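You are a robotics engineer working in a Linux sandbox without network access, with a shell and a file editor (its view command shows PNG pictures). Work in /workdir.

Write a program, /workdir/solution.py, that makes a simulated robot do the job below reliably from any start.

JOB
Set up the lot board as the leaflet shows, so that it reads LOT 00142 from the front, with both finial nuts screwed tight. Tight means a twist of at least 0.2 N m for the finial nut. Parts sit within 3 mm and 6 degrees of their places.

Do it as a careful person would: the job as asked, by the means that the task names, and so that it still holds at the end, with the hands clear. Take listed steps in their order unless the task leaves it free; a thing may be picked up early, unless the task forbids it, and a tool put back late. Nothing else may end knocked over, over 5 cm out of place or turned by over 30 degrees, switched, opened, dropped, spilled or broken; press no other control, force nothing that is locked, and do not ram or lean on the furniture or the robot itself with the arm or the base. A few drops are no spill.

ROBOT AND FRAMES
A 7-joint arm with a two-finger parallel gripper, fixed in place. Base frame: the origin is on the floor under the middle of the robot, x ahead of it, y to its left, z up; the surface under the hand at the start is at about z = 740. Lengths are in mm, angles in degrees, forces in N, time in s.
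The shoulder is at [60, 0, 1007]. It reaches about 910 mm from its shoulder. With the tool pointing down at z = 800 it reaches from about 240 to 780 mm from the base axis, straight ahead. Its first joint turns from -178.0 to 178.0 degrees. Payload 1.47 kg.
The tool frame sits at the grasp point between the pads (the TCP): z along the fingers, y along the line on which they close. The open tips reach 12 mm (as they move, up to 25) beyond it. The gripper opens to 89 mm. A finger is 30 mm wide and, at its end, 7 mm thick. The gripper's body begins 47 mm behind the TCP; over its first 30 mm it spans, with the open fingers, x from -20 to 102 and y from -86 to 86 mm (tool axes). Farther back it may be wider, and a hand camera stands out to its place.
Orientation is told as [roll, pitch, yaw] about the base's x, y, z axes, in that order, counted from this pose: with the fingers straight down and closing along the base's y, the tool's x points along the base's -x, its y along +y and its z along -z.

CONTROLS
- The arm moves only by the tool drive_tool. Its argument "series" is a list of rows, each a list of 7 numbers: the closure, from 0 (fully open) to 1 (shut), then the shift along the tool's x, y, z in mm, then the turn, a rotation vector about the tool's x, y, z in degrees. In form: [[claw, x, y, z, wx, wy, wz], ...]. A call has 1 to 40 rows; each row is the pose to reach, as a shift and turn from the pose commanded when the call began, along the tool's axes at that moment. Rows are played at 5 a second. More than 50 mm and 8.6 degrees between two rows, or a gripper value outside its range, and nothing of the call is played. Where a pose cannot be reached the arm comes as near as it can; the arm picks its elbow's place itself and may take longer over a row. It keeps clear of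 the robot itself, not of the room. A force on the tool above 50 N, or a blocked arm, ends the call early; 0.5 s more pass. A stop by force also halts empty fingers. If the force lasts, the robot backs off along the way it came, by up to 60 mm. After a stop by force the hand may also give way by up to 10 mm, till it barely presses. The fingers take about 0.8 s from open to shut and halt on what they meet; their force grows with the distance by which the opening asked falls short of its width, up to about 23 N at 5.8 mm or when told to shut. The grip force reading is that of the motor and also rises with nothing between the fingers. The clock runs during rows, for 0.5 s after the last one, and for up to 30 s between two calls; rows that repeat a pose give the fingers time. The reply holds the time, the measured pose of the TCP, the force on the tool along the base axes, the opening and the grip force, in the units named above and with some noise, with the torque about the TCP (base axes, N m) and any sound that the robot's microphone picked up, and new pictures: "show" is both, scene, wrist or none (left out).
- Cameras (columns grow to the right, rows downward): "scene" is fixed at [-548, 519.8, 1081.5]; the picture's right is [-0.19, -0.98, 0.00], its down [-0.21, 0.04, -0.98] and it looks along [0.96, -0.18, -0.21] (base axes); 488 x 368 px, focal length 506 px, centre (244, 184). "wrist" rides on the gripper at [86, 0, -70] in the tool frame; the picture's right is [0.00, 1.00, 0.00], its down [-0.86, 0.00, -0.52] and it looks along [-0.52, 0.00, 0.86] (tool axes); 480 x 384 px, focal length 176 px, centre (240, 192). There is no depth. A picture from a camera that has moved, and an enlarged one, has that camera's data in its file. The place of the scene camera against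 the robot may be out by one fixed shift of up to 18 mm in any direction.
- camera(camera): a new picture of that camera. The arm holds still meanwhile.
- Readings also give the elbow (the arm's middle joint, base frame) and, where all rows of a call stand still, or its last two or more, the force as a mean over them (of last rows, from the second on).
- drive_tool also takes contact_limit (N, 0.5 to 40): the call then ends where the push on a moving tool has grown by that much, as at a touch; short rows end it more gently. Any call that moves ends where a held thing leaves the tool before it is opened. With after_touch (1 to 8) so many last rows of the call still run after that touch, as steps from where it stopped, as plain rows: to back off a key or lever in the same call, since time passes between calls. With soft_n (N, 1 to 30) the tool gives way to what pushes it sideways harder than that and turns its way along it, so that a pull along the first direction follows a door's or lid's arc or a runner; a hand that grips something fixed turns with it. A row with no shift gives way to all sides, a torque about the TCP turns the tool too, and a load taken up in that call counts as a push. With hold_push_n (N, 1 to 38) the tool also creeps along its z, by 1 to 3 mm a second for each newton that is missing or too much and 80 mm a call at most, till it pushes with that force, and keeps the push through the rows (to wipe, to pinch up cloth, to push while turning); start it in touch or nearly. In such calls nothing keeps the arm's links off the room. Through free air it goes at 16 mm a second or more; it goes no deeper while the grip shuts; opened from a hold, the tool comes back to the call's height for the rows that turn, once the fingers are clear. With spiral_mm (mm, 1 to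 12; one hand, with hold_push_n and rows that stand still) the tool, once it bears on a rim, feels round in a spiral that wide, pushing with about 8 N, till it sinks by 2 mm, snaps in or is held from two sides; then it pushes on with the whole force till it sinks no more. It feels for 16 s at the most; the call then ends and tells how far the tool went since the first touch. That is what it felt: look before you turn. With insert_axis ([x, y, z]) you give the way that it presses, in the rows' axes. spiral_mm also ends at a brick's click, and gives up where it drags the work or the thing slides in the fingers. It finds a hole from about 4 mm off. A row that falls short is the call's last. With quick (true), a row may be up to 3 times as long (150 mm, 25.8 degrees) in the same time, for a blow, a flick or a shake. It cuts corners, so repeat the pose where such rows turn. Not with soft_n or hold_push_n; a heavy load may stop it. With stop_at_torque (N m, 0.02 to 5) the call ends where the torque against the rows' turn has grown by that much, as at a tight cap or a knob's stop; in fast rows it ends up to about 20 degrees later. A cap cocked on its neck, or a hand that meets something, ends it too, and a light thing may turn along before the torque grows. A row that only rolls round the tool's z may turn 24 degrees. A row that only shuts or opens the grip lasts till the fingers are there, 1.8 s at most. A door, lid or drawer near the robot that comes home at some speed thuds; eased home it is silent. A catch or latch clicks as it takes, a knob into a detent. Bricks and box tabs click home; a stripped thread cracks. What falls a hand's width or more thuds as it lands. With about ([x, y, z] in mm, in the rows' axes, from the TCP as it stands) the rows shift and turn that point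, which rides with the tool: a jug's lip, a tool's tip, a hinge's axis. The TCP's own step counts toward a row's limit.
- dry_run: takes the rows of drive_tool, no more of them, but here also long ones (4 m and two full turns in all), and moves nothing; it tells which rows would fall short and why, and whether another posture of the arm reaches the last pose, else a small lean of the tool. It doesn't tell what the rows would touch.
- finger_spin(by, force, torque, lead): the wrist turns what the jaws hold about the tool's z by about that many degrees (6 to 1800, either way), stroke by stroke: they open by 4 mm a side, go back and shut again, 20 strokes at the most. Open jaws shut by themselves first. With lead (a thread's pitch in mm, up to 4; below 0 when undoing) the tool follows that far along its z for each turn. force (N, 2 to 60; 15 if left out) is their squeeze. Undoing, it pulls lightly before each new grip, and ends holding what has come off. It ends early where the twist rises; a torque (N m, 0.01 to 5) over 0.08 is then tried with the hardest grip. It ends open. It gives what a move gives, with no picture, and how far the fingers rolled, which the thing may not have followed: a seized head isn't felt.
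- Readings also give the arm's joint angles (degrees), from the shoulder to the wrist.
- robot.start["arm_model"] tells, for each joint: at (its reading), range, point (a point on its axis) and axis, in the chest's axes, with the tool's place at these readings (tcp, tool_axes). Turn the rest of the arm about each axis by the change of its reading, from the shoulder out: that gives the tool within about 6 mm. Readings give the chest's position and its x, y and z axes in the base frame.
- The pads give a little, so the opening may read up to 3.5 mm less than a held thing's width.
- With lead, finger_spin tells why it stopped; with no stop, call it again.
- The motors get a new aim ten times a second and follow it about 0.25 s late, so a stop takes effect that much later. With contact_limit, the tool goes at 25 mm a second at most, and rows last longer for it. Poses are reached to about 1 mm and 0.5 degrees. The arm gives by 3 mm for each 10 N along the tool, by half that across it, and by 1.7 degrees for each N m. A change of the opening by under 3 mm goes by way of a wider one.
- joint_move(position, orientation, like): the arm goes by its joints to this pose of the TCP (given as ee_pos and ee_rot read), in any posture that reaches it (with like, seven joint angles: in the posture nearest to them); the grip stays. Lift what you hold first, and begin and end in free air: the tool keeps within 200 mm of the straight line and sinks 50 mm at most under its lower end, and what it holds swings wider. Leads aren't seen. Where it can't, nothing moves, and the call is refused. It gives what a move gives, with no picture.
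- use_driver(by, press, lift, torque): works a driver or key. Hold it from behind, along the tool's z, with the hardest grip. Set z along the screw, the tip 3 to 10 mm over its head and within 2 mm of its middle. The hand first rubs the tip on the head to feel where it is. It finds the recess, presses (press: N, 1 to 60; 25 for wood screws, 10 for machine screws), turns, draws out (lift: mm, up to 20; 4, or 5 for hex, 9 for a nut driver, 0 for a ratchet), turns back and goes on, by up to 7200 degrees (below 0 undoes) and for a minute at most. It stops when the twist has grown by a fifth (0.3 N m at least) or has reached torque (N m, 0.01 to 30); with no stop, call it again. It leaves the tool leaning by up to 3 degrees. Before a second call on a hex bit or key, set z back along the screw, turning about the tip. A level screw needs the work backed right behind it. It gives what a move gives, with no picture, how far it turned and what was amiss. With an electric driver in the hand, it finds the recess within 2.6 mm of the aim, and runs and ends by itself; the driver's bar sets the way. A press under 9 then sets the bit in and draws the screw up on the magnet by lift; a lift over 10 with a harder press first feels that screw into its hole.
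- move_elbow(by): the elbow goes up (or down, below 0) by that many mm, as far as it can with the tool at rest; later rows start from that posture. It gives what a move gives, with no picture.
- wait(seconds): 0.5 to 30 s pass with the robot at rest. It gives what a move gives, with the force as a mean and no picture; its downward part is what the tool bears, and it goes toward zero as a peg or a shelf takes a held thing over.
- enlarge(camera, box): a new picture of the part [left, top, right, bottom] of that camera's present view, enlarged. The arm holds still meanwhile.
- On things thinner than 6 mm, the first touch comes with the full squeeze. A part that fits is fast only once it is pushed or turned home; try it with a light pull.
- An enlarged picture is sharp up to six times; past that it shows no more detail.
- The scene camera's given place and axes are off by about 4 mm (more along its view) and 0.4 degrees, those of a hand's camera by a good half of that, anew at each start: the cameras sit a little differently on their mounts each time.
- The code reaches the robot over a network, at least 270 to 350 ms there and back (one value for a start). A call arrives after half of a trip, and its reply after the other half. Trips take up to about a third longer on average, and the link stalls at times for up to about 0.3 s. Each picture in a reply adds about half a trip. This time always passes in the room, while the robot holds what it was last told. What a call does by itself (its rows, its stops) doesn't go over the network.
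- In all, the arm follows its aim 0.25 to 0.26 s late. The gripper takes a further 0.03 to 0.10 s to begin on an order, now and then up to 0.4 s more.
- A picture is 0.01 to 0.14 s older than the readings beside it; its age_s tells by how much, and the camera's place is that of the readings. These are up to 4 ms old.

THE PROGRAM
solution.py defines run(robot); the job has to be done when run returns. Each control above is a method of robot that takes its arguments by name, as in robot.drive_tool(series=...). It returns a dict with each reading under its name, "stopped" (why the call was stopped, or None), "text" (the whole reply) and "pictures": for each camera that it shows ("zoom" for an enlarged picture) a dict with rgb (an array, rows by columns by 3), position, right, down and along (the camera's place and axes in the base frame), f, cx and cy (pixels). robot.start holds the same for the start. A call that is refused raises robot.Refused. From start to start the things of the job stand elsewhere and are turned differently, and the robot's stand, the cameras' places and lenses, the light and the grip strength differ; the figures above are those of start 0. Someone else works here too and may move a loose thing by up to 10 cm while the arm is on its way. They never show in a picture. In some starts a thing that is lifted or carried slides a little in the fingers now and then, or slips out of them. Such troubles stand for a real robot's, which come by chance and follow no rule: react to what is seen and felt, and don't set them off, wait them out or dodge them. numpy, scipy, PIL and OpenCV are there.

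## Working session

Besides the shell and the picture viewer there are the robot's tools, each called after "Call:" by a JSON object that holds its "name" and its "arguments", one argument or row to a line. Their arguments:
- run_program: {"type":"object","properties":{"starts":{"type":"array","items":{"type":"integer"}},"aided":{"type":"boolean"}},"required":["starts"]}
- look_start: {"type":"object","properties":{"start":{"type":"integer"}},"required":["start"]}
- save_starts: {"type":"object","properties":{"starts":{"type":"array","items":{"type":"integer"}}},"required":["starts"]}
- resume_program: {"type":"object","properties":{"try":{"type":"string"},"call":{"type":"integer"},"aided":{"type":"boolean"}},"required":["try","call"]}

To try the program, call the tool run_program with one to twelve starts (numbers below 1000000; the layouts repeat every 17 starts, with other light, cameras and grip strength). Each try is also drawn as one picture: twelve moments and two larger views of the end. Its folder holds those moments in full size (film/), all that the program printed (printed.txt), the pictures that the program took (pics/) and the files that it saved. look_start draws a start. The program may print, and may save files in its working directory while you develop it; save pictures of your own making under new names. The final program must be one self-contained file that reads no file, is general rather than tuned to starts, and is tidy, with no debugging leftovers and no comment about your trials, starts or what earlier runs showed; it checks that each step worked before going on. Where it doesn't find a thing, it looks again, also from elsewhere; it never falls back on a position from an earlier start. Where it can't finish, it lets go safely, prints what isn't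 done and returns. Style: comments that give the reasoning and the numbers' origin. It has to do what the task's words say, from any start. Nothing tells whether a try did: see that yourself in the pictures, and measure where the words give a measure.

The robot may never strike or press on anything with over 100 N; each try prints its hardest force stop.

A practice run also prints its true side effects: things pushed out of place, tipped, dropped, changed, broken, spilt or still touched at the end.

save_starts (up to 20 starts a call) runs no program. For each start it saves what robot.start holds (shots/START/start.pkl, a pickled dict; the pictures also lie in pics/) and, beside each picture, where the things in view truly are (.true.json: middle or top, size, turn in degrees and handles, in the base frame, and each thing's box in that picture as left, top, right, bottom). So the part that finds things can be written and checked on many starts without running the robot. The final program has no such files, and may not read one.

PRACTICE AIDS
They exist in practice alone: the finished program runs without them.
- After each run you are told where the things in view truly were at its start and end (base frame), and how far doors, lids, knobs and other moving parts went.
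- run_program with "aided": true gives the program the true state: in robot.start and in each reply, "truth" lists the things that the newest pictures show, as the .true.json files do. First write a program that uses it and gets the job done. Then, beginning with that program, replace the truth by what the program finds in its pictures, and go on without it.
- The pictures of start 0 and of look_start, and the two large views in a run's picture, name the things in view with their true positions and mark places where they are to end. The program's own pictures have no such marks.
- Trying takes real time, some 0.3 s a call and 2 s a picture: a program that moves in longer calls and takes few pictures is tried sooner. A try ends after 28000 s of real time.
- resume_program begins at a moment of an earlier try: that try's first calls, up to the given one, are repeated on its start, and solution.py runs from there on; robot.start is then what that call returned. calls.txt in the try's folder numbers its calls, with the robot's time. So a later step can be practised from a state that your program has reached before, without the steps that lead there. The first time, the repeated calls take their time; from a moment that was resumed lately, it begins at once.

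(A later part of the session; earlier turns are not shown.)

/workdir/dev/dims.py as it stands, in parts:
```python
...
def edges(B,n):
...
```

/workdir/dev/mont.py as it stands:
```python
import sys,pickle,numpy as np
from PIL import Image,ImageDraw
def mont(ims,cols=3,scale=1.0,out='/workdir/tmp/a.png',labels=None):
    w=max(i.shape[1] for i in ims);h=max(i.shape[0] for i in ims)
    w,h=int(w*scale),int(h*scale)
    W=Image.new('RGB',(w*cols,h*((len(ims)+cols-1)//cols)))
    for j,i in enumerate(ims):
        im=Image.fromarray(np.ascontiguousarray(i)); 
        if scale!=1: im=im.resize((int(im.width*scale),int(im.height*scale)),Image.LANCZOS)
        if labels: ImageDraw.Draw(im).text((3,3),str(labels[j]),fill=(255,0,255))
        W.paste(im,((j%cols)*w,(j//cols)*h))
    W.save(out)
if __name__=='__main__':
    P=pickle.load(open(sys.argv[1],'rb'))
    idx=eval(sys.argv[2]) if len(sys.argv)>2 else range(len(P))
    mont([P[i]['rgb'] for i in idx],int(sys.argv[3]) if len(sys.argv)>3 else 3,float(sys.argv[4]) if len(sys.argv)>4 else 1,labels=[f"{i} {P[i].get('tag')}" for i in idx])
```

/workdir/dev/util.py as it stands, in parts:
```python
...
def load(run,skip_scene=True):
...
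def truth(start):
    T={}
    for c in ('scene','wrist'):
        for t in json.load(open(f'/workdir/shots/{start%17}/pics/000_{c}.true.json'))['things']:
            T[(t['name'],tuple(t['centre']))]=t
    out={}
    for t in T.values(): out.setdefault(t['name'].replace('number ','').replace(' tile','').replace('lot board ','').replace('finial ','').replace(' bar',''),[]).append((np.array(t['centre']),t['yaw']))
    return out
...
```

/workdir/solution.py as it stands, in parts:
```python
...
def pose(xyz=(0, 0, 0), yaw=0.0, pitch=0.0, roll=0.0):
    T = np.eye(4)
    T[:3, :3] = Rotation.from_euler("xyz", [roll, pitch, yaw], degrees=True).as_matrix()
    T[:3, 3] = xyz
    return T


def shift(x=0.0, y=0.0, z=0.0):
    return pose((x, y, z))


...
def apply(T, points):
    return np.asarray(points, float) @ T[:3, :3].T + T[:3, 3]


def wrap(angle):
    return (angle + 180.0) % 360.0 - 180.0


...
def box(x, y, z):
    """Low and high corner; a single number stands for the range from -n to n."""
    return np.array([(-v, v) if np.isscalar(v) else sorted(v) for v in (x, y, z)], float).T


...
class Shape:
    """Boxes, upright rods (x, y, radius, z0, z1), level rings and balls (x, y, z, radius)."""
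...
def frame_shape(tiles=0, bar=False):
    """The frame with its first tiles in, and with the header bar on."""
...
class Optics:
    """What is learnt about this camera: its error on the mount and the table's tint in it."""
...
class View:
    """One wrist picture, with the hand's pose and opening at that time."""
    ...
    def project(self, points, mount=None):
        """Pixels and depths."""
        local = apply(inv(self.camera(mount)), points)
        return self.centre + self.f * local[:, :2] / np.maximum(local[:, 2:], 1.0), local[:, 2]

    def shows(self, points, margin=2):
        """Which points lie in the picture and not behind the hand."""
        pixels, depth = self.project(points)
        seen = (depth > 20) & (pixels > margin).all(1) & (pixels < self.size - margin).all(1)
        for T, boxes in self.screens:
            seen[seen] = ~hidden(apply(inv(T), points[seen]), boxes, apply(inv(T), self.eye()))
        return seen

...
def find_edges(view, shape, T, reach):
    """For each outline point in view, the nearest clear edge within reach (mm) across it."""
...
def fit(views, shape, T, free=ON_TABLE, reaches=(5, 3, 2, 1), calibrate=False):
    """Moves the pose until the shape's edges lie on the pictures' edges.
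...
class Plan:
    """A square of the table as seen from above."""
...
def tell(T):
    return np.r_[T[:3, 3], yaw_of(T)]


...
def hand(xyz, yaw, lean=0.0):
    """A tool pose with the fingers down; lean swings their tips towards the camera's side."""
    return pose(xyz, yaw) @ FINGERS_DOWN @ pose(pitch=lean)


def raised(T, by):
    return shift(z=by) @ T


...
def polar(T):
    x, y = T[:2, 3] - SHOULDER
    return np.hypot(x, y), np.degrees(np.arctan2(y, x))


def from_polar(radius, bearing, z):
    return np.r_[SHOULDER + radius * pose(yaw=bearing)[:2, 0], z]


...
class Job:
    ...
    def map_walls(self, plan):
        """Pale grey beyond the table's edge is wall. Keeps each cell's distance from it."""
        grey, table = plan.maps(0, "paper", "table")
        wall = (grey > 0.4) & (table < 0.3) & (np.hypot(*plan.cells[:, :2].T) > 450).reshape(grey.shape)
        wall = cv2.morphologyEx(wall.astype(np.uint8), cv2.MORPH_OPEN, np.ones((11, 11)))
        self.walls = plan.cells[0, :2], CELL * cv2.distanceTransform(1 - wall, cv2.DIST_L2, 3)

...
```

Call:
{"name": "run_program", "arguments": {
  "starts": [36,37,38,39,40,41],
  "aided": true
}}

```text
start 36: the program ran to its end; ended at 124 s after 56 calls; force stops 0; side effects: none; picture: runs/012_start36/film.png
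truly, at the start (base frame, mm): lot board frame middle [370.0, 277.0, 809.0], turned 66.0 degrees; number zero tile middle [225.0, 536.0, 782.0], turned -33.0 degrees; number zero tile middle [621.0, 56.0, 782.0], turned -43.0 degrees; number one tile middle [498.0, 170.0, 782.0], turned -43.0 degrees; number four tile middle [178.0, 567.0, 782.0], turned -33.0 degrees; number two tile middle [539.0, 132.0, 782.0], turned -43.0 degrees; header bar middle [521.0, -50.0, 754.0], turned -39.0 degrees; finial nut middle [205.0, 443.0, 757.0], turned -106.0 degrees; finial nut middle [487.0, 78.0, 757.0], turned 55.0 degrees; number nine tile middle [580.0, 94.0, 782.0], turned -43.0 degrees; tile holder middle [560.0, 113.0, 752.0], turned -43.0 degrees
truly, at the end (base frame, mm): lot board frame middle [370.0, 277.0, 809.0], turned 66.0 degrees; number zero tile middle [225.0, 536.0, 782.0], turned -33.0 degrees; number zero tile middle [329.0, 187.0, 800.0], turned 66.0 degrees; number one tile middle [498.0, 170.0, 782.0], turned -43.0 degrees; number four tile middle [178.0, 567.0, 782.0], turned -33.0 degrees; number two tile middle [539.0, 132.0, 782.0], turned -43.0 degrees; header bar middle [521.0, -50.0, 754.0], turned -39.0 degrees; finial nut middle [205.0, 443.0, 757.0], turned -106.0 degrees; finial nut middle [487.0, 78.0, 757.0], turned 55.0 degrees; number seven tile middle [272.0, 506.0, 782.0], turned -33.0 degrees; tile holder middle [225.0, 536.0, 752.0], turned -33.0 degrees
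survey 5 frame [366.35, 275.58, 740.0, 66.28] bar [518.27, -50.91, 740.0, 141.19] nuts [484.38, 76.51, 740.0, -0.0] [202.38, 439.51, 740.0, -0.0] leaflet [556.38, 376.51, 740.0, -39.0]
 holder [555.78, 112.11, 740.0, 137.26] 4 [('0', -83), ('9', -27), ('2', 27), ('1', 83)]
 holder [222.27, 532.16, 740.0, 146.99] 3 [('7', -56), ('0', 0), ('4', 55)]
calibrate [369.32, 276.89, 740.0, 66.03] 0.74 [1.74, -1.64, -4.19, 0.03, -0.15, 0.14] 0.94
 holder [560.61, 112.9, 740.0, 137.08] 0.44 [('0', -84), ('9', -28), ('2', 28), ('1', 85)]
ink 0.28 False
  grip tile 0 [15.43, 0.89] 0.89 roll 48.57 -31.4
  measure tile 0 [621.42, 55.56, 746.0, -42.92] 1.0 1.0 [-0.43, -0.59, -0.0] true [-0.61, 0.04, 0.0, -0.08]
  measure tile 0 [620.74, 55.92, 746.0, -42.92] 0.92 1.0 [-0.75, -0.19, -0.0] true [0.14, 0.23, 0.0, -0.08]
  gripped 5.9 [-0.38, 0.38, -0.3, -0.2, 0.3, 0.18]
  held tile 0 [1.26, -0.59, 1.85, 0.0, 0.3, 0.0] 0.95 5.9 true [0.6, -0.17, -0.1, 0.0]
  frame [369.61, 277.07, 740.0, 66.04] 0.8 [0.29, -0.2, 0.02]
  held tile 0 [1.22, 0.15, 2.14, -0.0, 0.75, -0.0] 1.0 5.9 true [1.01, 0.47, -0.21, 0.0]
  aim [[0.19, 0.3], [-0.1, 0.42]]
  lowered 0.2 [0.5, -0.2, 0.0] [0.03, 0.01, -0.04]
 holder [221.22, 533.58, 740.0, 149.2] 0.18 [('7', -58), ('0', -1), ('4', 53)]
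NOT DONE: a tile holder isn't where it was

start 37: the program ran to its end; ended at 461 s after 246 calls; force stops 0; side effects: lb finial is still touched; picture: runs/012_start37/film.png
truly, at the start (base frame, mm): lot board frame middle [356.0, 376.0, 809.0], turned -41.0 degrees; number zero tile middle [291.0, 623.0, 782.0], turned -49.0 degrees; number zero tile middle [657.0, 129.0, 782.0], turned -26.0 degrees; number one tile middle [505.0, 202.0, 782.0], turned -26.0 degrees; number four tile middle [255.0, 666.0, 782.0], turned -49.0 degrees; number two tile middle [556.0, 178.0, 782.0], turned -26.0 degrees; header bar middle [276.0, 279.0, 754.0], turned -52.0 degrees; finial nut middle [111.0, 414.0, 757.0], turned 115.0 degrees; finial nut middle [470.0, 90.0, 757.0], turned 137.0 degrees; number seven tile middle [328.0, 581.0, 782.0], turned -49.0 degrees; tile holder middle [581.0, 166.0, 752.0], turned -26.0 degrees; number nine tile middle [606.0, 154.0, 782.0], turned -26.0 degrees; tile holder middle [291.0, 623.0, 752.0], turned -49.0 degrees; leaflet middle [621.0, 475.0, 873.0], turned -27.0 degrees
truly, at the end (base frame, mm): lot board frame middle [356.0, 376.0, 809.0], turned -41.0 degrees; number zero tile middle [319.0, 408.0, 800.0], turned -41.0 degrees; number zero tile middle [280.0, 440.0, 800.0], turned -41.0 degrees; number one tile middle [356.0, 375.0, 800.0], turned -41.0 degrees; number four tile middle [393.0, 343.0, 800.0], turned -41.0 degrees; number two tile middle [432.0, 310.0, 800.0], turned -41.0 degrees; header bar middle [356.0, 375.0, 852.0], turned -41.0 degrees; finial nut middle [249.0, 468.0, 894.0], turned -17.0 degrees; finial nut middle [470.0, 90.0, 757.0], turned 137.0 degrees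; number seven tile middle [328.0, 581.0, 782.0], turned -49.0 degrees; tile holder middle [291.0, 623.0, 752.0], turned -49.0 degrees; leaflet middle [621.0, 475.0, 873.0], turned -27.0 degrees
, 1.34, 0.0, 0.4, 0.0] 0.92 5.9 true [-1.19, -0.21, 0.21, 0.1]
  aim [[0.26, 0.07], [0.24, 0.05]]
  lowered 0.0 [1.0, -0.6, 0.7] [-0.01, -0.05, -0.04]
 holder [580.49, 167.41, 740.0, 153.95] 0.7 [('9', -29), ('2', 27)]
ink 0.19 False
  grip tile 2 [23.53, 1.41] 1.41 roll 45.92 80.99
  measure tile 2 [555.63, 179.02, 746.0, -26.05] 1.0 1.0 [-0.43, -0.49, 0.0] true [0.78, -0.75, 0.0, 0.05]
  measure tile 2 [554.42, 178.88, 746.0, -26.05] 0.93 0.82 [-1.02, -0.66, 0.0] true [1.81, -0.09, 0.0, 0.05]
  gripped 6.1 [-0.15, -0.51, -0.2, -0.5, 0.1, 0.25]
  held tile 2 [-2.34, 0.53, -5.86, 0.0, -1.98, 0.0] 0.53 6.1 true [1.53, 0.5, 0.41, 0.3]
  frame [355.52, 376.01, 740.0, -40.91] 0.89 [0.15, -0.12, 0.14]
  held tile 2 [0.04, -0.17, 0.89, 0.0, -0.9, 0.0] 0.99 6.1 true [1.91, 0.28, 0.5, 0.0]
  aim [[-0.27, 0.91], [-0.35, 0.82]]
  lowered -0.1 [-1.7, 1.6, 0.9] [0.09, 0.03, -0.01]
  measure header bar [274.83, 278.59, 740.0, 127.98] 0.55 1.0 [-1.44, 4.13, -0.09] true [-0.39, -1.17, 0.0, -179.98]
paler -0.15000000596046448 True
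  grip header bar [1.77, 2.15] 1.77 roll -73.66 -85.76
  measure header bar [275.71, 279.1, 740.0, -51.98] 0.48 0.77 [0.14, 1.01, 0.04] true [0.25, 0.16, 0.0, -0.02]
  measure header bar [274.83, 280.13, 740.0, -51.89] 0.67 0.74 [-1.36, -0.07, 0.09] true [1.61, 0.23, 0.0, -0.11]
  gripped 22.1 [-0.33, -0.47, 0.38, -0.25, 0.2, -0.43]
  held header bar [0.26, 0.05, 2.69, 0.0, -0.94, 0.0] 0.99 22.1 true [1.46, -0.01, 0.0, -0.35]
  frame [355.61, 376.42, 740.0, -41.01] 0.73 [-0.2, 0.37, -0.1]
  held header bar [-0.91, 0.08, 0.69, 0.0, -0.39, -0.0] 0.98 22.1 true [1.03, -0.56, -0.34, -0.35]
  aim [[-0.11, -0.09], [1.07, 1.28]]
  lowered -0.1 [-1.2, -0.7, 0.8] [0.11, 0.17, 0.17]
  held header bar [-1.65, -0.06, -4.43, 0.0, 1.83, -0.0] 0.61 22.1 true [0.7, 0.01, 0.1, 0.15]
  grip finial nut [1.08, 1.24, 1.41, 2.2] 0.08 roll -6.93 None
  measure finial nut [110.91, 414.59, 740.0, -0.0] 0.91 1.0 [0.19, -2.48, 0.0] true [0.09, -0.59, 0.0, 115.0]
  measure finial nut [110.5, 412.66, 740.0, -0.0] 0.84 1.0 [-0.41, -1.92, 0.0] true [0.5, 1.34, 0.0, 115.0]
  gripped 25.9 [0.24, -0.7, 0.1, -0.0, 0.2, 0.1]
  held finial nut [-0.1, 0.58, 0.47, 0.0, -0.27, 0.0] 0.81 25.9 true [-0.0, 1.84, -0.6, 115.1]
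  frame [355.63, 375.95, 740.0, -41.04] 0.84 [0.32, -0.34, -0.03]
  held finial nut [-0.12, -0.19, 0.64, 0.0, -0.01, 0.0] 0.79 25.9 true [-0.1, 2.02, -0.1, 114.9]
  aim [[0.43, 0.36]]
  lowered 11.1 [-2.8, 0.7, -0.9] [0.08, 0.09, 0.02]
NOT DONE: the nut didn't go on

start 38: the program ran to its end; ended at 63 s after 24 calls; force stops 0; side effects: none; picture: runs/012_start38/film.png
truly, at the start (base frame, mm): lot board frame middle [465.0, 274.0, 809.0], turned -46.0 degrees; number zero tile middle [300.0, 553.0, 782.0], turned -56.0 degrees; number zero tile middle [754.0, -49.0, 782.0], turned -34.0 degrees; number one tile middle [615.0, 46.0, 782.0], turned -34.0 degrees; number four tile middle [269.0, 599.0, 782.0], turned -56.0 degrees; number two tile middle [662.0, 15.0, 782.0], turned -34.0 degrees; header bar middle [388.0, 155.0, 754.0], turned 153.0 degrees; finial nut middle [186.0, 375.0, 757.0], turned 150.0 degrees; finial nut middle [500.0, -49.0, 757.0], turned 170.0 degrees; number seven tile middle [332.0, 506.0, 782.0], turned -56.0 degrees; tile holder middle [300.0, 553.0, 752.0], turned -56.0 degrees; leaflet middle [589.0, 386.0, 873.0], turned -46.0 degrees
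truly, at the end (base frame, mm): lot board frame middle [465.0, 274.0, 809.0], turned -46.0 degrees; number zero tile middle [300.0, 553.0, 782.0], turned -56.0 degrees; number zero tile middle [754.0, -49.0, 782.0], turned -34.0 degrees; number one tile middle [615.0, 46.0, 782.0], turned -34.0 degrees; number four tile middle [269.0, 599.0, 782.0], turned -56.0 degrees; number two tile middle [662.0, 15.0, 782.0], turned -34.0 degrees; header bar middle [388.0, 155.0, 754.0], turned 153.0 degrees; finial nut middle [186.0, 375.0, 757.0], turned 150.0 degrees; finial nut middle [500.0, -49.0, 757.0], turned 170.0 degrees; number nine tile middle [708.0, -17.0, 782.0], turned -34.0 degrees; tile holder middle [685.0, -1.0, 752.0], turned -34.0 degrees
survey 4 frame [466.77, 271.15, 740.0, -45.78] bar [388.89, 152.08, 740.0, 152.73] nuts [498.83, -50.14, 740.0, -0.0] [186.83, 372.86, 740.0, -0.0] leaflet [525.83, 315.86, 740.0, -45.0]
 holder [685.59, -3.62, 740.0, 145.68] 4 [('0', -80), ('9', -30), ('2', 26), ('1', 81)]
 holder [302.6, 551.31, 740.0, 123.57] 3 [('7', -56), ('0', 2), ('4', 57)]
calibrate [465.71, 273.16, 740.0, -45.66] 0.75 [1.46, -0.43, 3.15, 0.15, -0.21, -0.12] 0.86
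NOT DONE: the arm fell short of a pose

start 39: the program ran to its end; ended at 70 s after 29 calls; force stops 0; side effects: none; picture: runs/012_start39/film.png
truly, at the start (base frame, mm): lot board frame middle [419.0, 316.0, 809.0], turned 141.0 degrees; number zero tile middle [206.0, 569.0, 782.0], turned -25.0 degrees; number zero tile middle [738.0, 41.0, 782.0], turned -35.0 degrees; number one tile middle [601.0, 139.0, 782.0], turned -35.0 degrees; number four tile middle [155.0, 592.0, 782.0], turned -25.0 degrees; number two tile middle [647.0, 106.0, 782.0], turned -35.0 degrees; header bar middle [544.0, 377.0, 754.0], turned -45.0 degrees; finial nut middle [347.0, 220.0, 757.0], turned -157.0 degrees; finial nut middle [479.0, 106.0, 757.0], turned -156.0 degrees; number seven tile middle [256.0, 545.0, 782.0], turned -25.0 degrees; tile holder middle [206.0, 569.0, 752.0], turned -25.0 degrees
truly, at the end (base frame, mm): lot board frame middle [419.0, 316.0, 809.0], turned 141.0 degrees; number zero tile middle [206.0, 569.0, 782.0], turned -25.0 degrees; number zero tile middle [738.0, 41.0, 782.0], turned -35.0 degrees; number one tile middle [601.0, 139.0, 782.0], turned -35.0 degrees; number four tile middle [155.0, 592.0, 782.0], turned -25.0 degrees; number two tile middle [647.0, 106.0, 782.0], turned -35.0 degrees; header bar middle [544.0, 377.0, 754.0], turned -45.0 degrees; finial nut middle [347.0, 220.0, 757.0], turned -157.0 degrees; finial nut middle [479.0, 106.0, 757.0], turned -156.0 degrees; number nine tile middle [692.0, 74.0, 782.0], turned -35.0 degrees; tile holder middle [670.0, 90.0, 752.0], turned -35.0 degrees
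survey 3 frame [420.68, 316.64, 740.0, 140.64] bar [547.93, 379.3, 740.0, 134.53] nuts [346.6, 219.9, 740.0, -0.0] [481.6, 105.9, 740.0, -0.0] leaflet [541.6, 492.9, 740.0, -36.0]
 holder [671.78, 89.5, 740.0, 144.51] 4 [('0', -88), ('9', -29), ('2', 28), ('1', 84)]
 holder [207.17, 572.81, 740.0, 154.84] 3 [('7', -56), ('0', 2), ('4', 57)]
calibrate [417.98, 316.76, 740.0, 140.9] 0.64 [-0.66, -0.32, 4.74, -0.15, 0.11, -0.26] 0.87
 holder [668.72, 92.02, 740.0, 144.64] 0.4 [('0', -86), ('9', -29), ('2', 27), ('1', 83)]
ink 0.26 False
  grip tile 0 [2.53, 1.66] 1.66 roll 38.92 -110.68
  measure tile 0 [738.48, 41.43, 746.0, -35.36] 0.52 1.0 [0.17, -0.89, -0.0] true [-0.14, -0.63, 0.0, 0.36]
NOT DONE: something is in the way over the tile 0

start 40: the program ran to its end; ended at 70 s after 31 calls; force stops 0; side effects: none; picture: runs/012_start40/film.png
truly, at the start (base frame, mm): lot board frame middle [427.0, -126.0, 809.0], turned -93.0 degrees; number zero tile middle [459.0, 162.0, 782.0], turned -72.0 degrees; number zero tile middle [479.0, -551.0, 782.0], turned -114.0 degrees; number one tile middle [548.0, -397.0, 782.0], turned -114.0 degrees; number four tile middle [442.0, 216.0, 782.0], turned -72.0 degrees; number two tile middle [525.0, -448.0, 782.0], turned -114.0 degrees; header bar middle [264.0, -286.0, 754.0], turned -98.0 degrees; finial nut middle [321.0, 51.0, 757.0], turned 93.0 degrees; finial nut middle [357.0, -402.0, 757.0], turned 60.0 degrees
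truly, at the end (base frame, mm): lot board frame middle [427.0, -126.0, 809.0], turned -93.0 degrees; number zero tile middle [459.0, 162.0, 782.0], turned -72.0 degrees; number zero tile middle [479.0, -551.0, 782.0], turned -114.0 degrees; number four tile middle [442.0, 216.0, 782.0], turned -72.0 degrees; number two tile middle [525.0, -448.0, 782.0], turned -114.0 degrees; header bar middle [264.0, -286.0, 754.0], turned -98.0 degrees; finial nut middle [357.0, -402.0, 757.0], turned 60.0 degrees; number nine tile middle [502.0, -500.0, 782.0], turned -114.0 degrees; tile holder middle [514.0, -474.0, 752.0], turned -114.0 degrees; leaflet middle [703.0, -167.0, 873.0], turned -90.0 degrees
survey 5 frame [427.76, -122.83, 740.0, -93.19] bar [265.6, -280.95, 740.0, 82.49] nuts [356.4, -398.72, 740.0, -0.0] [320.4, 54.28, 740.0, -0.0] leaflet [605.4, -161.72, 740.0, -90.0]
 holder [513.9, -470.44, 740.0, 66.06] 4 [('0', -84), ('9', -28), ('2', 29), ('1', 84)]
 holder [458.06, 165.38, 740.0, 107.94] 3 [('7', -56), ('0', 0), ('4', 57)]
calibrate [426.82, -124.78, 740.0, -93.35] 0.63 [0.9, 2.47, -1.94, 0.29, 0.17, 0.2] 0.9
 holder [513.71, -474.03, 740.0, 66.04] 0.68 [('0', -84), ('9', -28), ('2', 29), ('1', 85)]
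ink 0.27 False
  grip tile 0 [2.32, 1.68] 1.68 roll 61.26 89.52
  measure tile 0 [478.96, -549.55, 746.0, -113.96] 0.93 1.0 [-0.87, -1.08, 0.0] true [1.31, 0.63, 0.0, -0.04]
NOT DONE: the arm fell short of a pose

start 41: the program ran to its end; ended at 457 s after 241 calls; force stops 0; side effects: lb finial is still touched; picture: runs/012_start41/film.png
truly, at the start (base frame, mm): lot board frame middle [334.0, 440.0, 809.0], turned -58.0 degrees; number zero tile middle [65.0, 629.0, 782.0], turned -13.0 degrees; number zero tile middle [537.0, 93.0, 782.0], turned -55.0 degrees; number one tile middle [439.0, 229.0, 782.0], turned -55.0 degrees; number four tile middle [11.0, 642.0, 782.0], turned -13.0 degrees; number two tile middle [472.0, 184.0, 782.0], turned -55.0 degrees; header bar middle [207.0, 403.0, 754.0], turned 133.0 degrees; finial nut middle [-1.0, 466.0, 757.0], turned -65.0 degrees; finial nut middle [337.0, 221.0, 757.0], turned 43.0 degrees; number seven tile middle [120.0, 616.0, 782.0], turned -13.0 degrees; tile holder middle [65.0, 629.0, 752.0], turned -13.0 degrees
truly, at the end (base frame, mm): lot board frame middle [334.0, 440.0, 809.0], turned -58.0 degrees; header bar middle [334.0, 441.0, 852.0], turned -59.0 degrees; finial nut middle [262.0, 559.0, 896.0], turned -154.0 degrees; finial nut middle [337.0, 221.0, 757.0], turned 43.0 degrees; number seven tile middle [120.0, 616.0, 782.0], turned -13.0 degrees; tile holder middle [65.0, 629.0, 752.0], turned -13.0 degrees; leaflet middle [549.0, 521.0, 873.0], turned -41.0 degrees
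32, 0.18], [-0.38, 0.15]]
  lowered 0.0 [0.2, -1.4, 1.1] [0.01, 0.01, 0.01]
 holder [488.45, 160.5, 740.0, 125.5] 0.51 [('9', -28), ('2', 28)]
ink 0.19 False
  grip tile 2 [1.95, 2.05] 1.95 roll -101.52 -74.24
  measure tile 2 [471.51, 182.81, 746.0, -54.5] 1.0 1.0 [-0.0, -0.84, 0.0] true [-0.69, 1.09, 0.0, 0.5]
  measure tile 2 [472.12, 182.05, 746.0, -54.5] 1.0 1.0 [0.97, 0.06, 0.0] true [-1.66, 1.03, 0.0, 0.5]
  gripped 6.2 [0.0, -0.27, -0.2, -0.2, 0.2, -0.3]
  held tile 2 [1.33, 0.49, 0.16, -0.0, 0.13, -0.0] 0.92 6.2 true [-1.52, 0.6, 0.5, 0.2]
  frame [333.95, 439.36, 740.0, -58.37] 0.78 [0.05, 0.04, 0.04]
  held tile 2 [-1.07, -0.09, 1.9, -0.0, 0.05, -0.0] 1.0 6.2 true [-1.98, 0.43, 0.69, -0.3]
  aim [[-0.19, -0.41], [-0.2, -0.43]]
  lowered -0.0 [0.1, -0.3, 1.1] [-0.01, 0.03, 0.0]
  measure header bar [206.88, 402.36, 740.0, 133.09] 0.69 0.93 [0.3, -2.17, -0.28] true [0.39, -0.52, 0.0, -0.09]
paler 0.009999999776482582 False
  grip header bar [1.97, 1.96] 1.96 roll -61.67 115.17
  measure header bar [205.88, 402.41, 740.0, 133.06] 0.51 0.71 [0.72, 0.7, -0.03] true [-0.34, -1.22, 0.0, -0.06]
  measure header bar [206.03, 402.47, 740.0, 133.01] 0.63 0.64 [-0.06, -0.15, -0.05] true [-0.28, -1.07, 0.0, -0.01]
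  gripped 22.1 [0.25, 0.12, 0.13, -0.15, 0.3, -0.25]
  held header bar [-0.45, 0.25, 3.38, -0.0, 1.28, 0.0] 1.0 22.1 true [-0.41, -0.12, 0.08, -0.1]
  frame [334.27, 440.05, 740.0, -58.65] 0.7 [-0.42, 0.63, -0.28]
  held header bar [1.4, -0.15, 1.95, 0.0, 0.71, -0.0] 1.0 22.1 true [-0.04, -0.81, 0.48, -0.05]
  aim [[-0.38, 0.0], [0.05, 0.27]]
  lowered -0.02 [-1.1, -0.3, 0.4] [0.04, 0.08, 0.1]
  held header bar [0.65, 0.28, 2.4, -0.0, 0.66, 0.0] 0.86 22.1 true [-0.51, 0.33, 0.02, -0.15]
  grip finial nut [300.91, 301.08, 197.59, 10.96] 0.75 roll 67.7 None
  measure finial nut [-1.09, 464.66, 740.0, -0.0] 0.87 1.0 [1.36, 2.94, 0.0] true [0.09, 1.34, 0.0, -65.0]
rooms [20.059999465942383, 24.15999984741211, 28.649999618530273, 28.649999618530273]
  measure finial nut [-2.81, 464.19, 740.0, -0.0] 0.84 1.0 [-1.71, -0.47, 0.0] true [1.81, 1.81, 0.0, -65.0]
  gripped 25.9 [-0.13, 0.03, 0.2, 0.2, 0.1, 0.2]
  held finial nut [0.25, -0.34, 1.05, -0.0, -0.25, -0.0] 0.78 25.9 true [1.8, 1.01, 0.8, -64.8]
  frame [333.97, 439.0, 740.0, -58.97] 0.71 [0.74, -0.8, -0.32]
  held finial nut [0.71, 0.39, 0.95, 0.0, 0.2, 0.0] 0.84 25.9 true [1.92, 1.03, -0.3, -65.0]
  aim [[0.16, 0.2]]
  lowered 12.9 [-0.3, -0.5, 0.1] [0.0, 0.02, 0.01]
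NOT DONE: the nut didn't go on
```

```bash
cd /workdir/dev && cat >> util.py <<'E'
def run_views(S,run):
    """all zoom views of a run with the dumped tool poses"""
    d=glob.glob(f'/workdir/runs/{run}*')[0]
    D=pickle.load(open(glob.glob(d+'/**/dump.pkl',recursive=True)[0],'rb'))
    P=[c for c in load(os.path.basename(d)) if 'zoom' in c['tag']]
    o=S.Optics(); o.mount=D[-1]['mount'].copy(); o.tint=D[-1]['tint']
    V=[]
    for c,e in zip(P,D):
        v=S.View(c,e['tool'],e['opening'],o); v.rgb=c['rgb']; v.tag=c['tag']; v.e=e; V.append(v)
    return V
E
cat > t3.py <<'E'
from util import *
import sys; sys.path.insert(0,'/workdir')
import solution as S
ims=[]
for s in (36,38,39,40,41,37):
    V=run_views(S,f'012_start{s}'); V=[v for v in V if abs(v.tool[2,3]-1170)<3]
    T=truth(s); F=S.pose((*T['frame'][0][0][:2],740))
    plan=S.Plan(V,S.from_polar(400,S.polar(F)[1],0),560)
    n=len(plan.axis)
    im=np.zeros((n*n,3))
    for v in V:
        seen=v.shows(plan.cells); px=v.project(plan.cells[seen])[0].astype(int); im[seen]=v.rgb[px[:,1],px[:,0]]
    im=im.reshape(n,n,3).astype(np.uint8)
    j=S.Job.__new__(S.Job); j.map_walls(plan)
    w=j.walls[1]==0
    im[w]=im[w]*0.6+np.array([100,0,0])
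    ims.append(im[::-1,::-1])
mont(ims,3,1.15)
E
python3 t3.py; python3 - <<'E'
from util import *
for s in range(17):
    T=truth(s); print(s,[(k,int(np.hypot(c[0]-60,c[1]))) for k in T for c,_ in T[k] if k in('zero','one','two','four','header','frame','nut')])
E
```

```text
0 [('frame', 458), ('zero', 548), ('zero', 619), ('one', 507), ('four', 593), ('two', 541), ('header', 312), ('nut', 364), ('nut', 458)]
1 [('frame', 533), ('zero', 608), ('zero', 622), ('one', 628), ('four', 608), ('two', 621), ('header', 351), ('nut', 458), ('nut', 430)]
2 [('frame', 415), ('zero', 560), ('zero', 563), ('one', 469), ('four', 579), ('two', 496), ('header', 463), ('nut', 466), ('nut', 434)]
3 [('frame', 478), ('zero', 664), ('zero', 610), ('one', 488), ('four', 693), ('two', 526), ('header', 352), ('nut', 417), ('nut', 419)]
4 [('frame', 488), ('zero', 602), ('zero', 695), ('one', 556), ('four', 634), ('two', 602), ('header', 362), ('nut', 395), ('nut', 442)]
5 [('frame', 478), ('zero', 587), ('zero', 679), ('one', 558), ('four', 599), ('two', 596), ('header', 613), ('nut', 361), ('nut', 432)]
6 [('frame', 388), ('zero', 430), ('zero', 692), ('one', 629), ('four', 438), ('two', 645), ('header', 351), ('nut', 265), ('nut', 499)]
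7 [('frame', 518), ('zero', 629), ('zero', 485), ('one', 442), ('four', 643), ('two', 451), ('header', 428), ('nut', 469), ('nut', 354)]
8 [('frame', 462), ('zero', 449), ('zero', 708), ('one', 555), ('four', 471), ('two', 606), ('header', 329), ('nut', 296), ('nut', 338)]
9 [('frame', 573), ('zero', 598), ('zero', 641), ('one', 613), ('four', 628), ('two', 618), ('header', 388), ('nut', 479), ('nut', 443)]
10 [('frame', 519), ('zero', 661), ('zero', 581), ('one', 574), ('four', 713), ('two', 571), ('header', 378), ('nut', 539), ('nut', 412)]
11 [('frame', 557), ('zero', 663), ('zero', 625), ('one', 547), ('four', 690), ('two', 569), ('header', 428), ('nut', 397), ('nut', 361)]
12 [('frame', 497), ('zero', 602), ('zero', 636), ('one', 567), ('four', 622), ('two', 586), ('header', 391), ('nut', 467), ('nut', 536)]
13 [('frame', 474), ('zero', 586), ('zero', 654), ('one', 581), ('four', 601), ('two', 601), ('header', 332), ('nut', 346), ('nut', 454)]
14 [('frame', 555), ('zero', 643), ('zero', 640), ('one', 617), ('four', 686), ('two', 620), ('header', 431), ('nut', 529), ('nut', 438)]
15 [('frame', 500), ('zero', 495), ('zero', 667), ('one', 542), ('four', 511), ('two', 580), ('header', 344), ('nut', 330), ('nut', 388)]
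16 [('frame', 554), ('zero', 683), ('zero', 678), ('one', 546), ('four', 723), ('two', 588), ('header', 421), ('nut', 529), ('nut', 520)]
```

View /workdir/tmp/a.png

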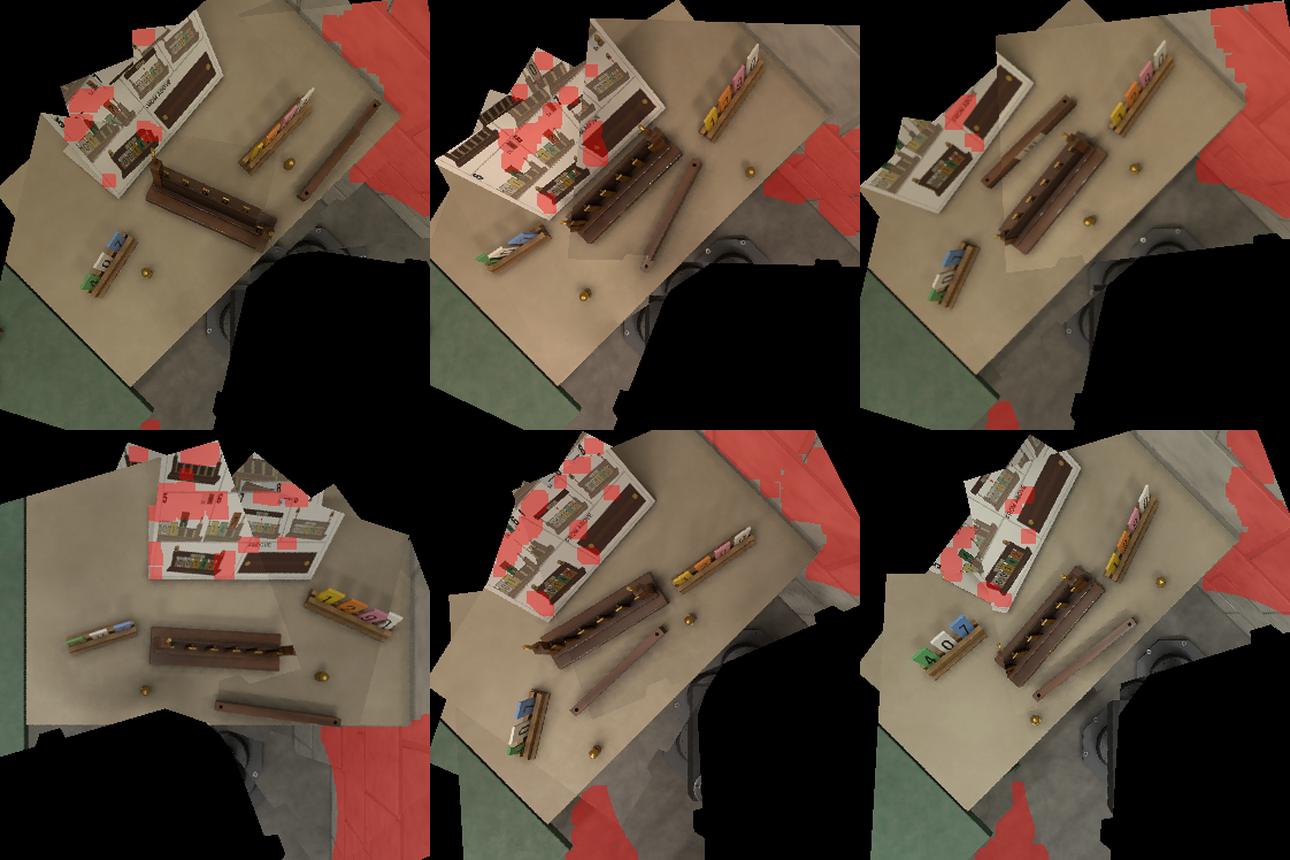

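```bash
cd /workdir/dev
cat > t4.py <<'E'
from util import *
import sys; sys.path.insert(0,'/workdir')
import solution as S
def stretch(T):
    top=S.apply(T,(0,0,-247))-(60,0,1007)
    along=top@T[:3,2]
    return np.hypot(along,np.sqrt(top@top-along**2)-76)
for s in range(17):
    T=truth(s)
    for k in ('zero','four','one','two'):
        for c,yaw in T[k]:
            P=S.pose((*c[:2],746),yaw)
            if S.polar(P)[0]<675: continue
            print(s,k,int(S.polar(P)[0]),'angle',int(S.wrap(yaw-S.polar(P)[1])),[ (l,[int(min(stretch(S.raised(P@S.hand((0,0,54),y,l)@S.shift(z=-24.5),up)) for y in (0,180))) for up in (0,40,126)]) for l in (0,12,24)])
E
python3 t4.py; cat dims.py | head -100
```

```text
3 four 693 angle -122 [(0, [621, 626, 646]), (12, [591, 596, 615]), (24, [566, 570, 586])]
4 zero 695 angle -29 [(0, [623, 628, 648]), (12, [574, 578, 597]), (24, [531, 533, 549])]
5 zero 679 angle -38 [(0, [606, 612, 632]), (12, [562, 567, 586]), (24, [524, 527, 543])]
6 zero 692 angle -61 [(0, [619, 625, 644]), (12, [593, 598, 617]), (24, [571, 575, 591])]
8 zero 708 angle -21 [(0, [635, 641, 660]), (12, [583, 587, 606]), (24, [536, 539, 554])]
10 four 713 angle -156 [(0, [640, 646, 665]), (12, [589, 593, 611]), (24, [543, 545, 560])]
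11 four 690 angle -120 [(0, [617, 622, 643]), (12, [590, 594, 614]), (24, [567, 570, 587])]
14 four 686 angle -142 [(0, [613, 619, 639]), (12, [569, 574, 593]), (24, [530, 533, 549])]
16 zero 683 angle -133 [(0, [610, 616, 636]), (12, [572, 577, 596]), (24, [539, 542, 558])]
16 zero 678 angle -33 [(0, [605, 611, 631]), (12, [559, 563, 582]), (24, [517, 520, 536])]
16 four 723 angle -136 [(0, [650, 655, 674]), (12, [609, 614, 632]), (24, [574, 577, 592])]
from util import *
from scipy.optimize import least_squares
from scipy.ndimage import map_coordinates
def box(x0,x1,y0,y1,z0,z1): return [x0,y0,z0,x1,y1,z1]
def frame(q):
    B=[box(-q['L'],q['L'],-q['W'],q['W'],0,q['h1']),box(-q['L2'],q['L2'],-q['W2'],q['W2'],q['h1'],q['h2'])]
    for s in(-1,1): B.append(box(s*q['px']-q['pw'],s*q['px']+q['pw'],-q['pd'],q['pd'],q['h2'],q['ph']))
    for i in range(6):
        x=(i-2.5)*q['pitch']
        B.append(box(x-q['sw'],x+q['sw'],q['sy0'],q['sy1'],q['h2'],q['sh']))
    B.append(box(-q['px']+q['pw'],q['px']-q['pw'],q['by0'],q['by1'],q['h2'],q['bh']))
    rods=[(s*q['px'],0,q['r'],q['ph'],137) for s in(-1,1)]
    return np.array(B,float),rods
def edges(B,n):
    P=[];T=[]
    k=0
    for b in B:
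        lo,hi=b[:3],b[3:]
        for a in range(3):
            o=[i for i in range(3) if i!=a]
            m=n[k][a]
            t=(np.arange(m)+.5)/m
            for u in(lo,hi):
                for v in(lo,hi):
                    p=np.zeros((m,3));p[:,a]=lo[a]+t*(hi[a]-lo[a]);p[:,o[0]]=u[o[0]];p[:,o[1]]=v[o[1]]
                    P.append(p);T.append(np.tile(np.eye(3)[a],(m,1)))
        k+=1
    return np.vstack(P),np.vstack(T)
def pts(B,rods,n,eye):
    P,T=edges(B,n)
    for x,y,r,z0,z1 in rods:
        d=np.array([x,y])-eye[:2];d/=np.linalg.norm(d)
        for s in(-1,1):
            z=np.linspace(z0+4,z1-2,10)
            P=np.vstack([P,np.c_[np.full(10,x-s*r*d[1]),np.full(10,y+s*r*d[0]),z]]);T=np.vstack([T,np.tile([0,0,1.],(10,1))])
    return P,T
def visible(P,B,eye):
    d=eye-P; d=d/np.linalg.norm(d,axis=1,keepdims=True); d[np.abs(d)<1e-9]=1e-9
    lo=(B[None,:,:3]+.05-P[:,None])/d[:,None];hi=(B[None,:,3:]-.05-P[:,None])/d[:,None]
    t0=np.minimum(lo,hi).max(2);t1=np.maximum(lo,hi).min(2)
    return ~((t1>t0)&(t1>0)).any(1)
def camfix(c,e):
    M=np.c_[c['right'],c['down'],c['along']]
    M2=M@Rot.from_rotvec(e[3:6],degrees=True).as_matrix()
    return dict(c,position=c['position']+M@e[:3],right=M2[:,0],down=M2[:,1],along=M2[:,2],f=c['f']*(1+e[6]/100))
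def search(c,uv,nr,rad):
    if 'g' not in c: c['g']=cv2.GaussianBlur(np.sqrt(c['rgb'].astype(np.float32)+4),(0,0),0.8)
    s=np.arange(-rad-1,rad+1.01,.5); tg=np.c_[-nr[:,1],nr[:,0]]
    prof=0
    for k in(-2,0,2):
        q=(uv[:,None]+nr[:,None]*s[None,:,None]+k*tg[:,None]-.5).astype(np.float32)
        prof=prof+cv2.remap(c['g'],q[...,0],q[...,1],cv2.INTER_LINEAR)/3
    g=np.linalg.norm(prof[:,2:]-prof[:,:-2],axis=2); s=s[1:-1]
    pk=(g[:,1:-1]>=g[:,:-2])&(g[:,1:-1]>g[:,2:])
    sc=np.where(pk,np.minimum(g[:,1:-1],1.5)*np.exp(-.5*(s[1:-1]/rad*1.3)**2),0)
    j=sc.argmax(1)+1;i=np.arange(len(j))
    off=s[j]+.25*(g[i,j-1]-g[i,j+1])/np.minimum(g[i,j-1]-2*g[i,j]+g[i,j+1],-1e-6)
    return off,np.where(sc.max(1)>0,g[i,j],0)
def fit(cams,model,q,pose,e,free,rads,fixe=False,out=None):
    keys=list(free)
    n=[np.maximum(1,np.round((b[3:]-b[:3])/4)).astype(int) for b in model(q)[0]]
    def unpack(x): 
        qq=dict(q);qq.update(zip(keys,x[11:]));return x[:4],x[4:11],qq
    x=np.r_[pose,e,[q[k] for k in keys]];x0=x.copy()
    for rad in rads:
        po,ee,qq=unpack(x);B,rods=model(qq);R=Rz(po[3]);obs=[]
        for c in cams:
            cc=camfix(c,ee);eye=R.T@(cc['position']-po[:3])
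            P,T=pts(B,rods,n,eye);W=P@R.T+po[:3];uv=proj(cc,W);t=proj(cc,W+T@R.T)-uv
            L=np.linalg.norm(t,axis=1);z=(W-cc['position'])@cc['along']
            ok=visible(P,B,eye)&(z>20)&(uv>8).all(1)&(uv<[472,376]).all(1)&(L*z/cc['f']>.25)
            idx=np.where(ok)[0];nr=np.c_[-t[idx,1],t[idx,0]]/L[idx,None]
            if len(idx)==0: continue
            off,g=search(c,uv[idx],nr,max(2,int(rad*cc['f']/220)))
            k=g>.25
            obs.append((c,idx[k],uv[idx][k]+nr[k]*off[k,None],nr[k],z[idx][k]/cc['f'],eye))
        def res(x):
            po,ee,qq=unpack(x);B,rods=model(qq);R=Rz(po[3]);r=[]
            P0,_=edges(B,n)
            for c,idx,uv,nr,mm,eye in obs:
                P=np.vstack([P0,pts(B[:1],rods,[[1,1,1]],eye)[0][12:]])
                r.append(((proj(camfix(c,ee),P[idx]@R.T+po[:3])-uv)*nr).sum(1)*mm)
            r.append((x[11:]-x0[11:])*.1);r.append((x[4:11]-x0[4:11])*(1e3 if fixe else np.array([.1,.1,.1,1,1,1,1e3])));r.append([(x[2]-x0[2])*1e3])
            return np.concatenate(r)
        s=least_squares(res,x,loss='cauchy',f_scale=max(.2,rad/5),max_nfev=12);x=s.x
        print(rad,len(s.fun),np.median(np.abs(s.fun)).round(3))
    po,ee,qq=unpack(x);print(po.round(2),ee.round(2),{k:round(float(v),2) for k,v in qq.items()})
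    ims=[]
    for c,idx,uv,nr,mm,eye in obs:
        im=(255*(c['rgb']/255.)**.7).astype(np.uint8);B,rods=model(qq);P,T=pts(B,rods,n,eye)
        for u,v in proj(camfix(c,ee),P[visible(P,B,eye)]@Rz(po[3]).T+po[:3]):
            if 0<u<479 and 0<v<383: cv2.circle(im,(int(u),int(v)),1,(0,255,255),-1)
        ims.append(im)
    return po,ee,qq,ims
if __name__=='__main__':
    P=load('005')
    q=dict(L=165,W=48,h1=14,L2=158,W2=20,h2=22,px=145,pw=11,pd=11,ph=98,pitch=52,sw=8.5,sy0=-7.5,sy1=-4,sh=68,by0=4,by1=10,bh=68,r=4)
    cams=[c for c in P[1:28] if c['f']>300]
    po,e,q,ims=fit(cams,frame,q,[427,-126,740,-93],np.zeros(7),[k for k in q if k not in('L','W')],[4,4,3,2,2,1.5,1,1])
    mont([ims[i] for i in(0,1,3,7,12,13,15,16,17)])
```

```bash
cd /workdir/dev && cat > ba.py <<'E'
from util import *
import sys; sys.path.insert(0,'/workdir')
import solution as S
from scipy.optimize import least_squares
from solution import box,Shape
q0=dict(L=165,W=48,h1=15,L2=156,W2=18.5,h2=24,by0=3.6,by1=8.3,bh=72,px=142,pw=10.7,pd=10.7,ph=98,sw=8,s0=-6.5,s1=-3.5,sh=66,t0=-8.5,t1=-5.5,th=72,pitch=50,r=4)
def boxes(q):
    B=[box(q['L'],q['W'],(0,q['h1'])),box(q['L2'],q['W2'],(q['h1'],q['h2'])),box(131,(q['by0'],q['by1']),(q['h2'],q['bh']))]
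    for x in(-q['px'],q['px']): B.append(box((x-q['pw'],x+q['pw']),q['pd'],(q['h2'],q['ph'])))
    for x in (np.arange(6)-2.5)*q['pitch']:
        B.append(box((x-q['sw'],x+q['sw']),(q['s0'],q['s1']),(q['h2'],q['sh'])))
        B.append(box((x-q['sw'],x+q['sw']),(q['t0'],q['t1']),(q['th']-1,q['th'])))
    return B
def shape(q): return Shape(boxes(q),[(x,0,q['r'],101,137) for x in(-q['px'],q['px'])])
def attach(q,pts):
    """each point -> (box index, fraction)"""
    B=np.array(boxes(q)); idx=np.full(len(pts),-1); fr=np.zeros((len(pts),3))
    for k,(lo,hi) in enumerate(B):
        f=(pts-lo)/(hi-lo); on=((f>-1e-6)&(f<1+1e-6)).all(1)&(((abs(f)<1e-6)|(abs(f-1)<1e-6)).sum(1)>=2)&(idx<0)
        idx[on]=k; fr[on]=f[on]
    return idx,fr
RUNS=['012_start36','012_start37','012_start38','012_start39','012_start40','012_start41']
data=[]
for r in RUNS:
    V=run_views(S,r); s=int(r.split('start')[1]); T=truth(s); F=S.pose((*T['frame'][0][0][:2],740),T['frame'][0][1])
    n=[i for i,v in enumerate(V) if abs(v.tool[2,3]-1170)>3][0]
    W=V[n:n+8]
    F,sup=S.fit(W,S.frame_shape(),F,reaches=(3,2,1))
    data.append([W,F,V[0].optics]); print(r,sup,V[0].optics.mount.round(2))
keys=list(q0); q=dict(q0)
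for reach in (2,1.5,1,1):
    sh=shape(q); obs=[]
    for W,F,o in data:
        ms=[m for m in (S.find_edges(v,sh,F,reach) for v in W) if m]
        for m in ms:
            f=m['found']
            for k in('points','across','scale','target'): m[k]=m[k][f]
            m['idx'],m['fr']=attach(q,m['points'])
        obs.append(ms)
    def res(x):
        qq={k:q[k]+d for k,d in zip(keys,x)}; B=np.array(boxes(qq)); out=[0.1*x[:len(keys)]]
        for j,((W,F,o),ms) in enumerate(zip(data,obs)):
            y=x[len(keys)+9*j:][:9]; G=F@S.pose((y[0],y[1],0),y[2]); mount=o.mount+y[3:]
            out.append(mount*[.1,.1,.1,1,1,1])
            for m in ms:
                b=B[m['idx']]; P=b[:,0]+m['fr']*(b[:,1]-b[:,0]); rod=m['idx']<0
                c=np.c_[np.sign(m['points'][rod,0])*q['px'],0*m['points'][rod,0],m['points'][rod,2]]
                P[rod]=c*[qq['px']/q['px'],1,1]+(m['points'][rod]-c)*qq['r']/q['r']
                out.append(((m['view'].project(S.apply(G,P),mount)[0]-m['target'])*m['across']).sum(1)*m['scale'])
        return np.concatenate(out)
    sol=least_squares(res,np.zeros(len(keys)+9*len(data)),loss='cauchy',f_scale=reach/4,max_nfev=8); x=sol.x
    q={k:q[k]+d for k,d in zip(keys,x)}
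    for j,d in enumerate(data):
        y=x[len(keys)+9*j:][:9]; d[1]=d[1]@S.pose((y[0],y[1],0),y[2]); d[2].mount=d[2].mount+y[3:]
    print(reach,len(sol.fun),np.median(abs(sol.fun)).round(3),{k:round(float(v),2) for k,v in q.items()})
for r,d in zip(RUNS,data): print(r,S.tell(d[1]).round(2),d[2].mount.round(2))
E
time python3 ba.py
```

```text
012_start36 0.7348227934420579 [ 1.74 -1.64 -4.19  0.03 -0.15  0.14]
012_start37 0.763533309753718 [ 1.32  2.13  0.36 -0.14 -0.21 -0.06]
012_start38 0.5253229337216133 [0. 0. 0. 0. 0. 0.]
012_start39 0.6427679114871834 [-0.66 -0.32  4.74 -0.15  0.11 -0.26]
012_start40 0.6380168423868486 [ 0.9   2.47 -1.94  0.29  0.17  0.2 ]
012_start41 0.759173902224045 [-0.42  0.35 -5.58 -0.02  0.1   0.36]
2 31462 0.275 {'L': 164.75, 'W': 47.76, 'h1': 12.2, 'L2': 154.75, 'W2': 18.33, 'h2': 23.89, 'by0': 3.55, 'by1': 8.43, 'bh': 67.41, 'px': 141.76, 'pw': 10.66, 'pd': 10.33, 'ph': 96.13, 'sw': 8.08, 's0': -7.58, 's1': -3.3, 'sh': 64.29, 't0': -8.89, 't1': -5.16, 'th': 68.47, 'pitch': 50.02, 'r': 3.24}
1.5 31590 0.261 {'L': 164.7, 'W': 47.72, 'h1': 10.72, 'L2': 154.9, 'W2': 18.29, 'h2': 22.6, 'by0': 3.55, 'by1': 8.47, 'bh': 64.3, 'px': 141.93, 'pw': 10.67, 'pd': 10.32, 'ph': 94.21, 'sw': 8.09, 's0': -7.65, 's1': -3.29, 'sh': 63.51, 't0': -8.93, 't1': -5.14, 'th': 66.88, 'pitch': 50.03, 'r': 3.16}
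1 31449 0.253 {'L': 164.71, 'W': 47.71, 'h1': 9.51, 'L2': 155.11, 'W2': 18.27, 'h2': 21.37, 'by0': 3.56, 'by1': 8.48, 'bh': 62.95, 'px': 141.97, 'pw': 10.67, 'pd': 10.33, 'ph': 92.93, 'sw': 8.09, 's0': -7.66, 's1': -3.31, 'sh': 63.05, 't0': -8.9, 't1': -5.16, 'th': 65.7, 'pitch': 50.03, 'r': 3.14}
1 31544 0.25 {'L': 164.7, 'W': 47.7, 'h1': 8.45, 'L2': 155.11, 'W2': 18.26, 'h2': 20.37, 'by0': 3.56, 'by1': 8.48, 'bh': 61.89, 'px': 141.98, 'pw': 10.67, 'pd': 10.34, 'ph': 91.83, 'sw': 8.11, 's0': -7.66, 's1': -3.3, 'sh': 63.77, 't0': -8.91, 't1': -5.16, 'th': 64.66, 'pitch': 50.03, 'r': 3.15}
012_start36 [369.33 276.88 740.    66.01] [ 2.02 -2.85  3.42  0.13 -0.21  0.14]
012_start37 [355.59 376.21 740.   -40.99] [ 1.14  0.18  7.29 -0.18 -0.17 -0.1 ]
012_start38 [465.77 273.11 740.   -45.61] [ 1.31 -2.64 10.06  0.05 -0.17 -0.16]
012_start39 [418.01 316.79 740.   140.87] [-0.47 -1.93 12.14 -0.11  0.06 -0.2 ]
012_start40 [ 426.83 -124.77  740.    -93.33] [ 0.71 -0.2   5.29  0.13  0.21  0.18]
012_start41 [333.9  439.35 740.   -58.4 ] [-0.59 -1.56  1.48 -0.04  0.14  0.32]
real	0m25.946s
user	0m31.479s
sys	0m0.733s
```

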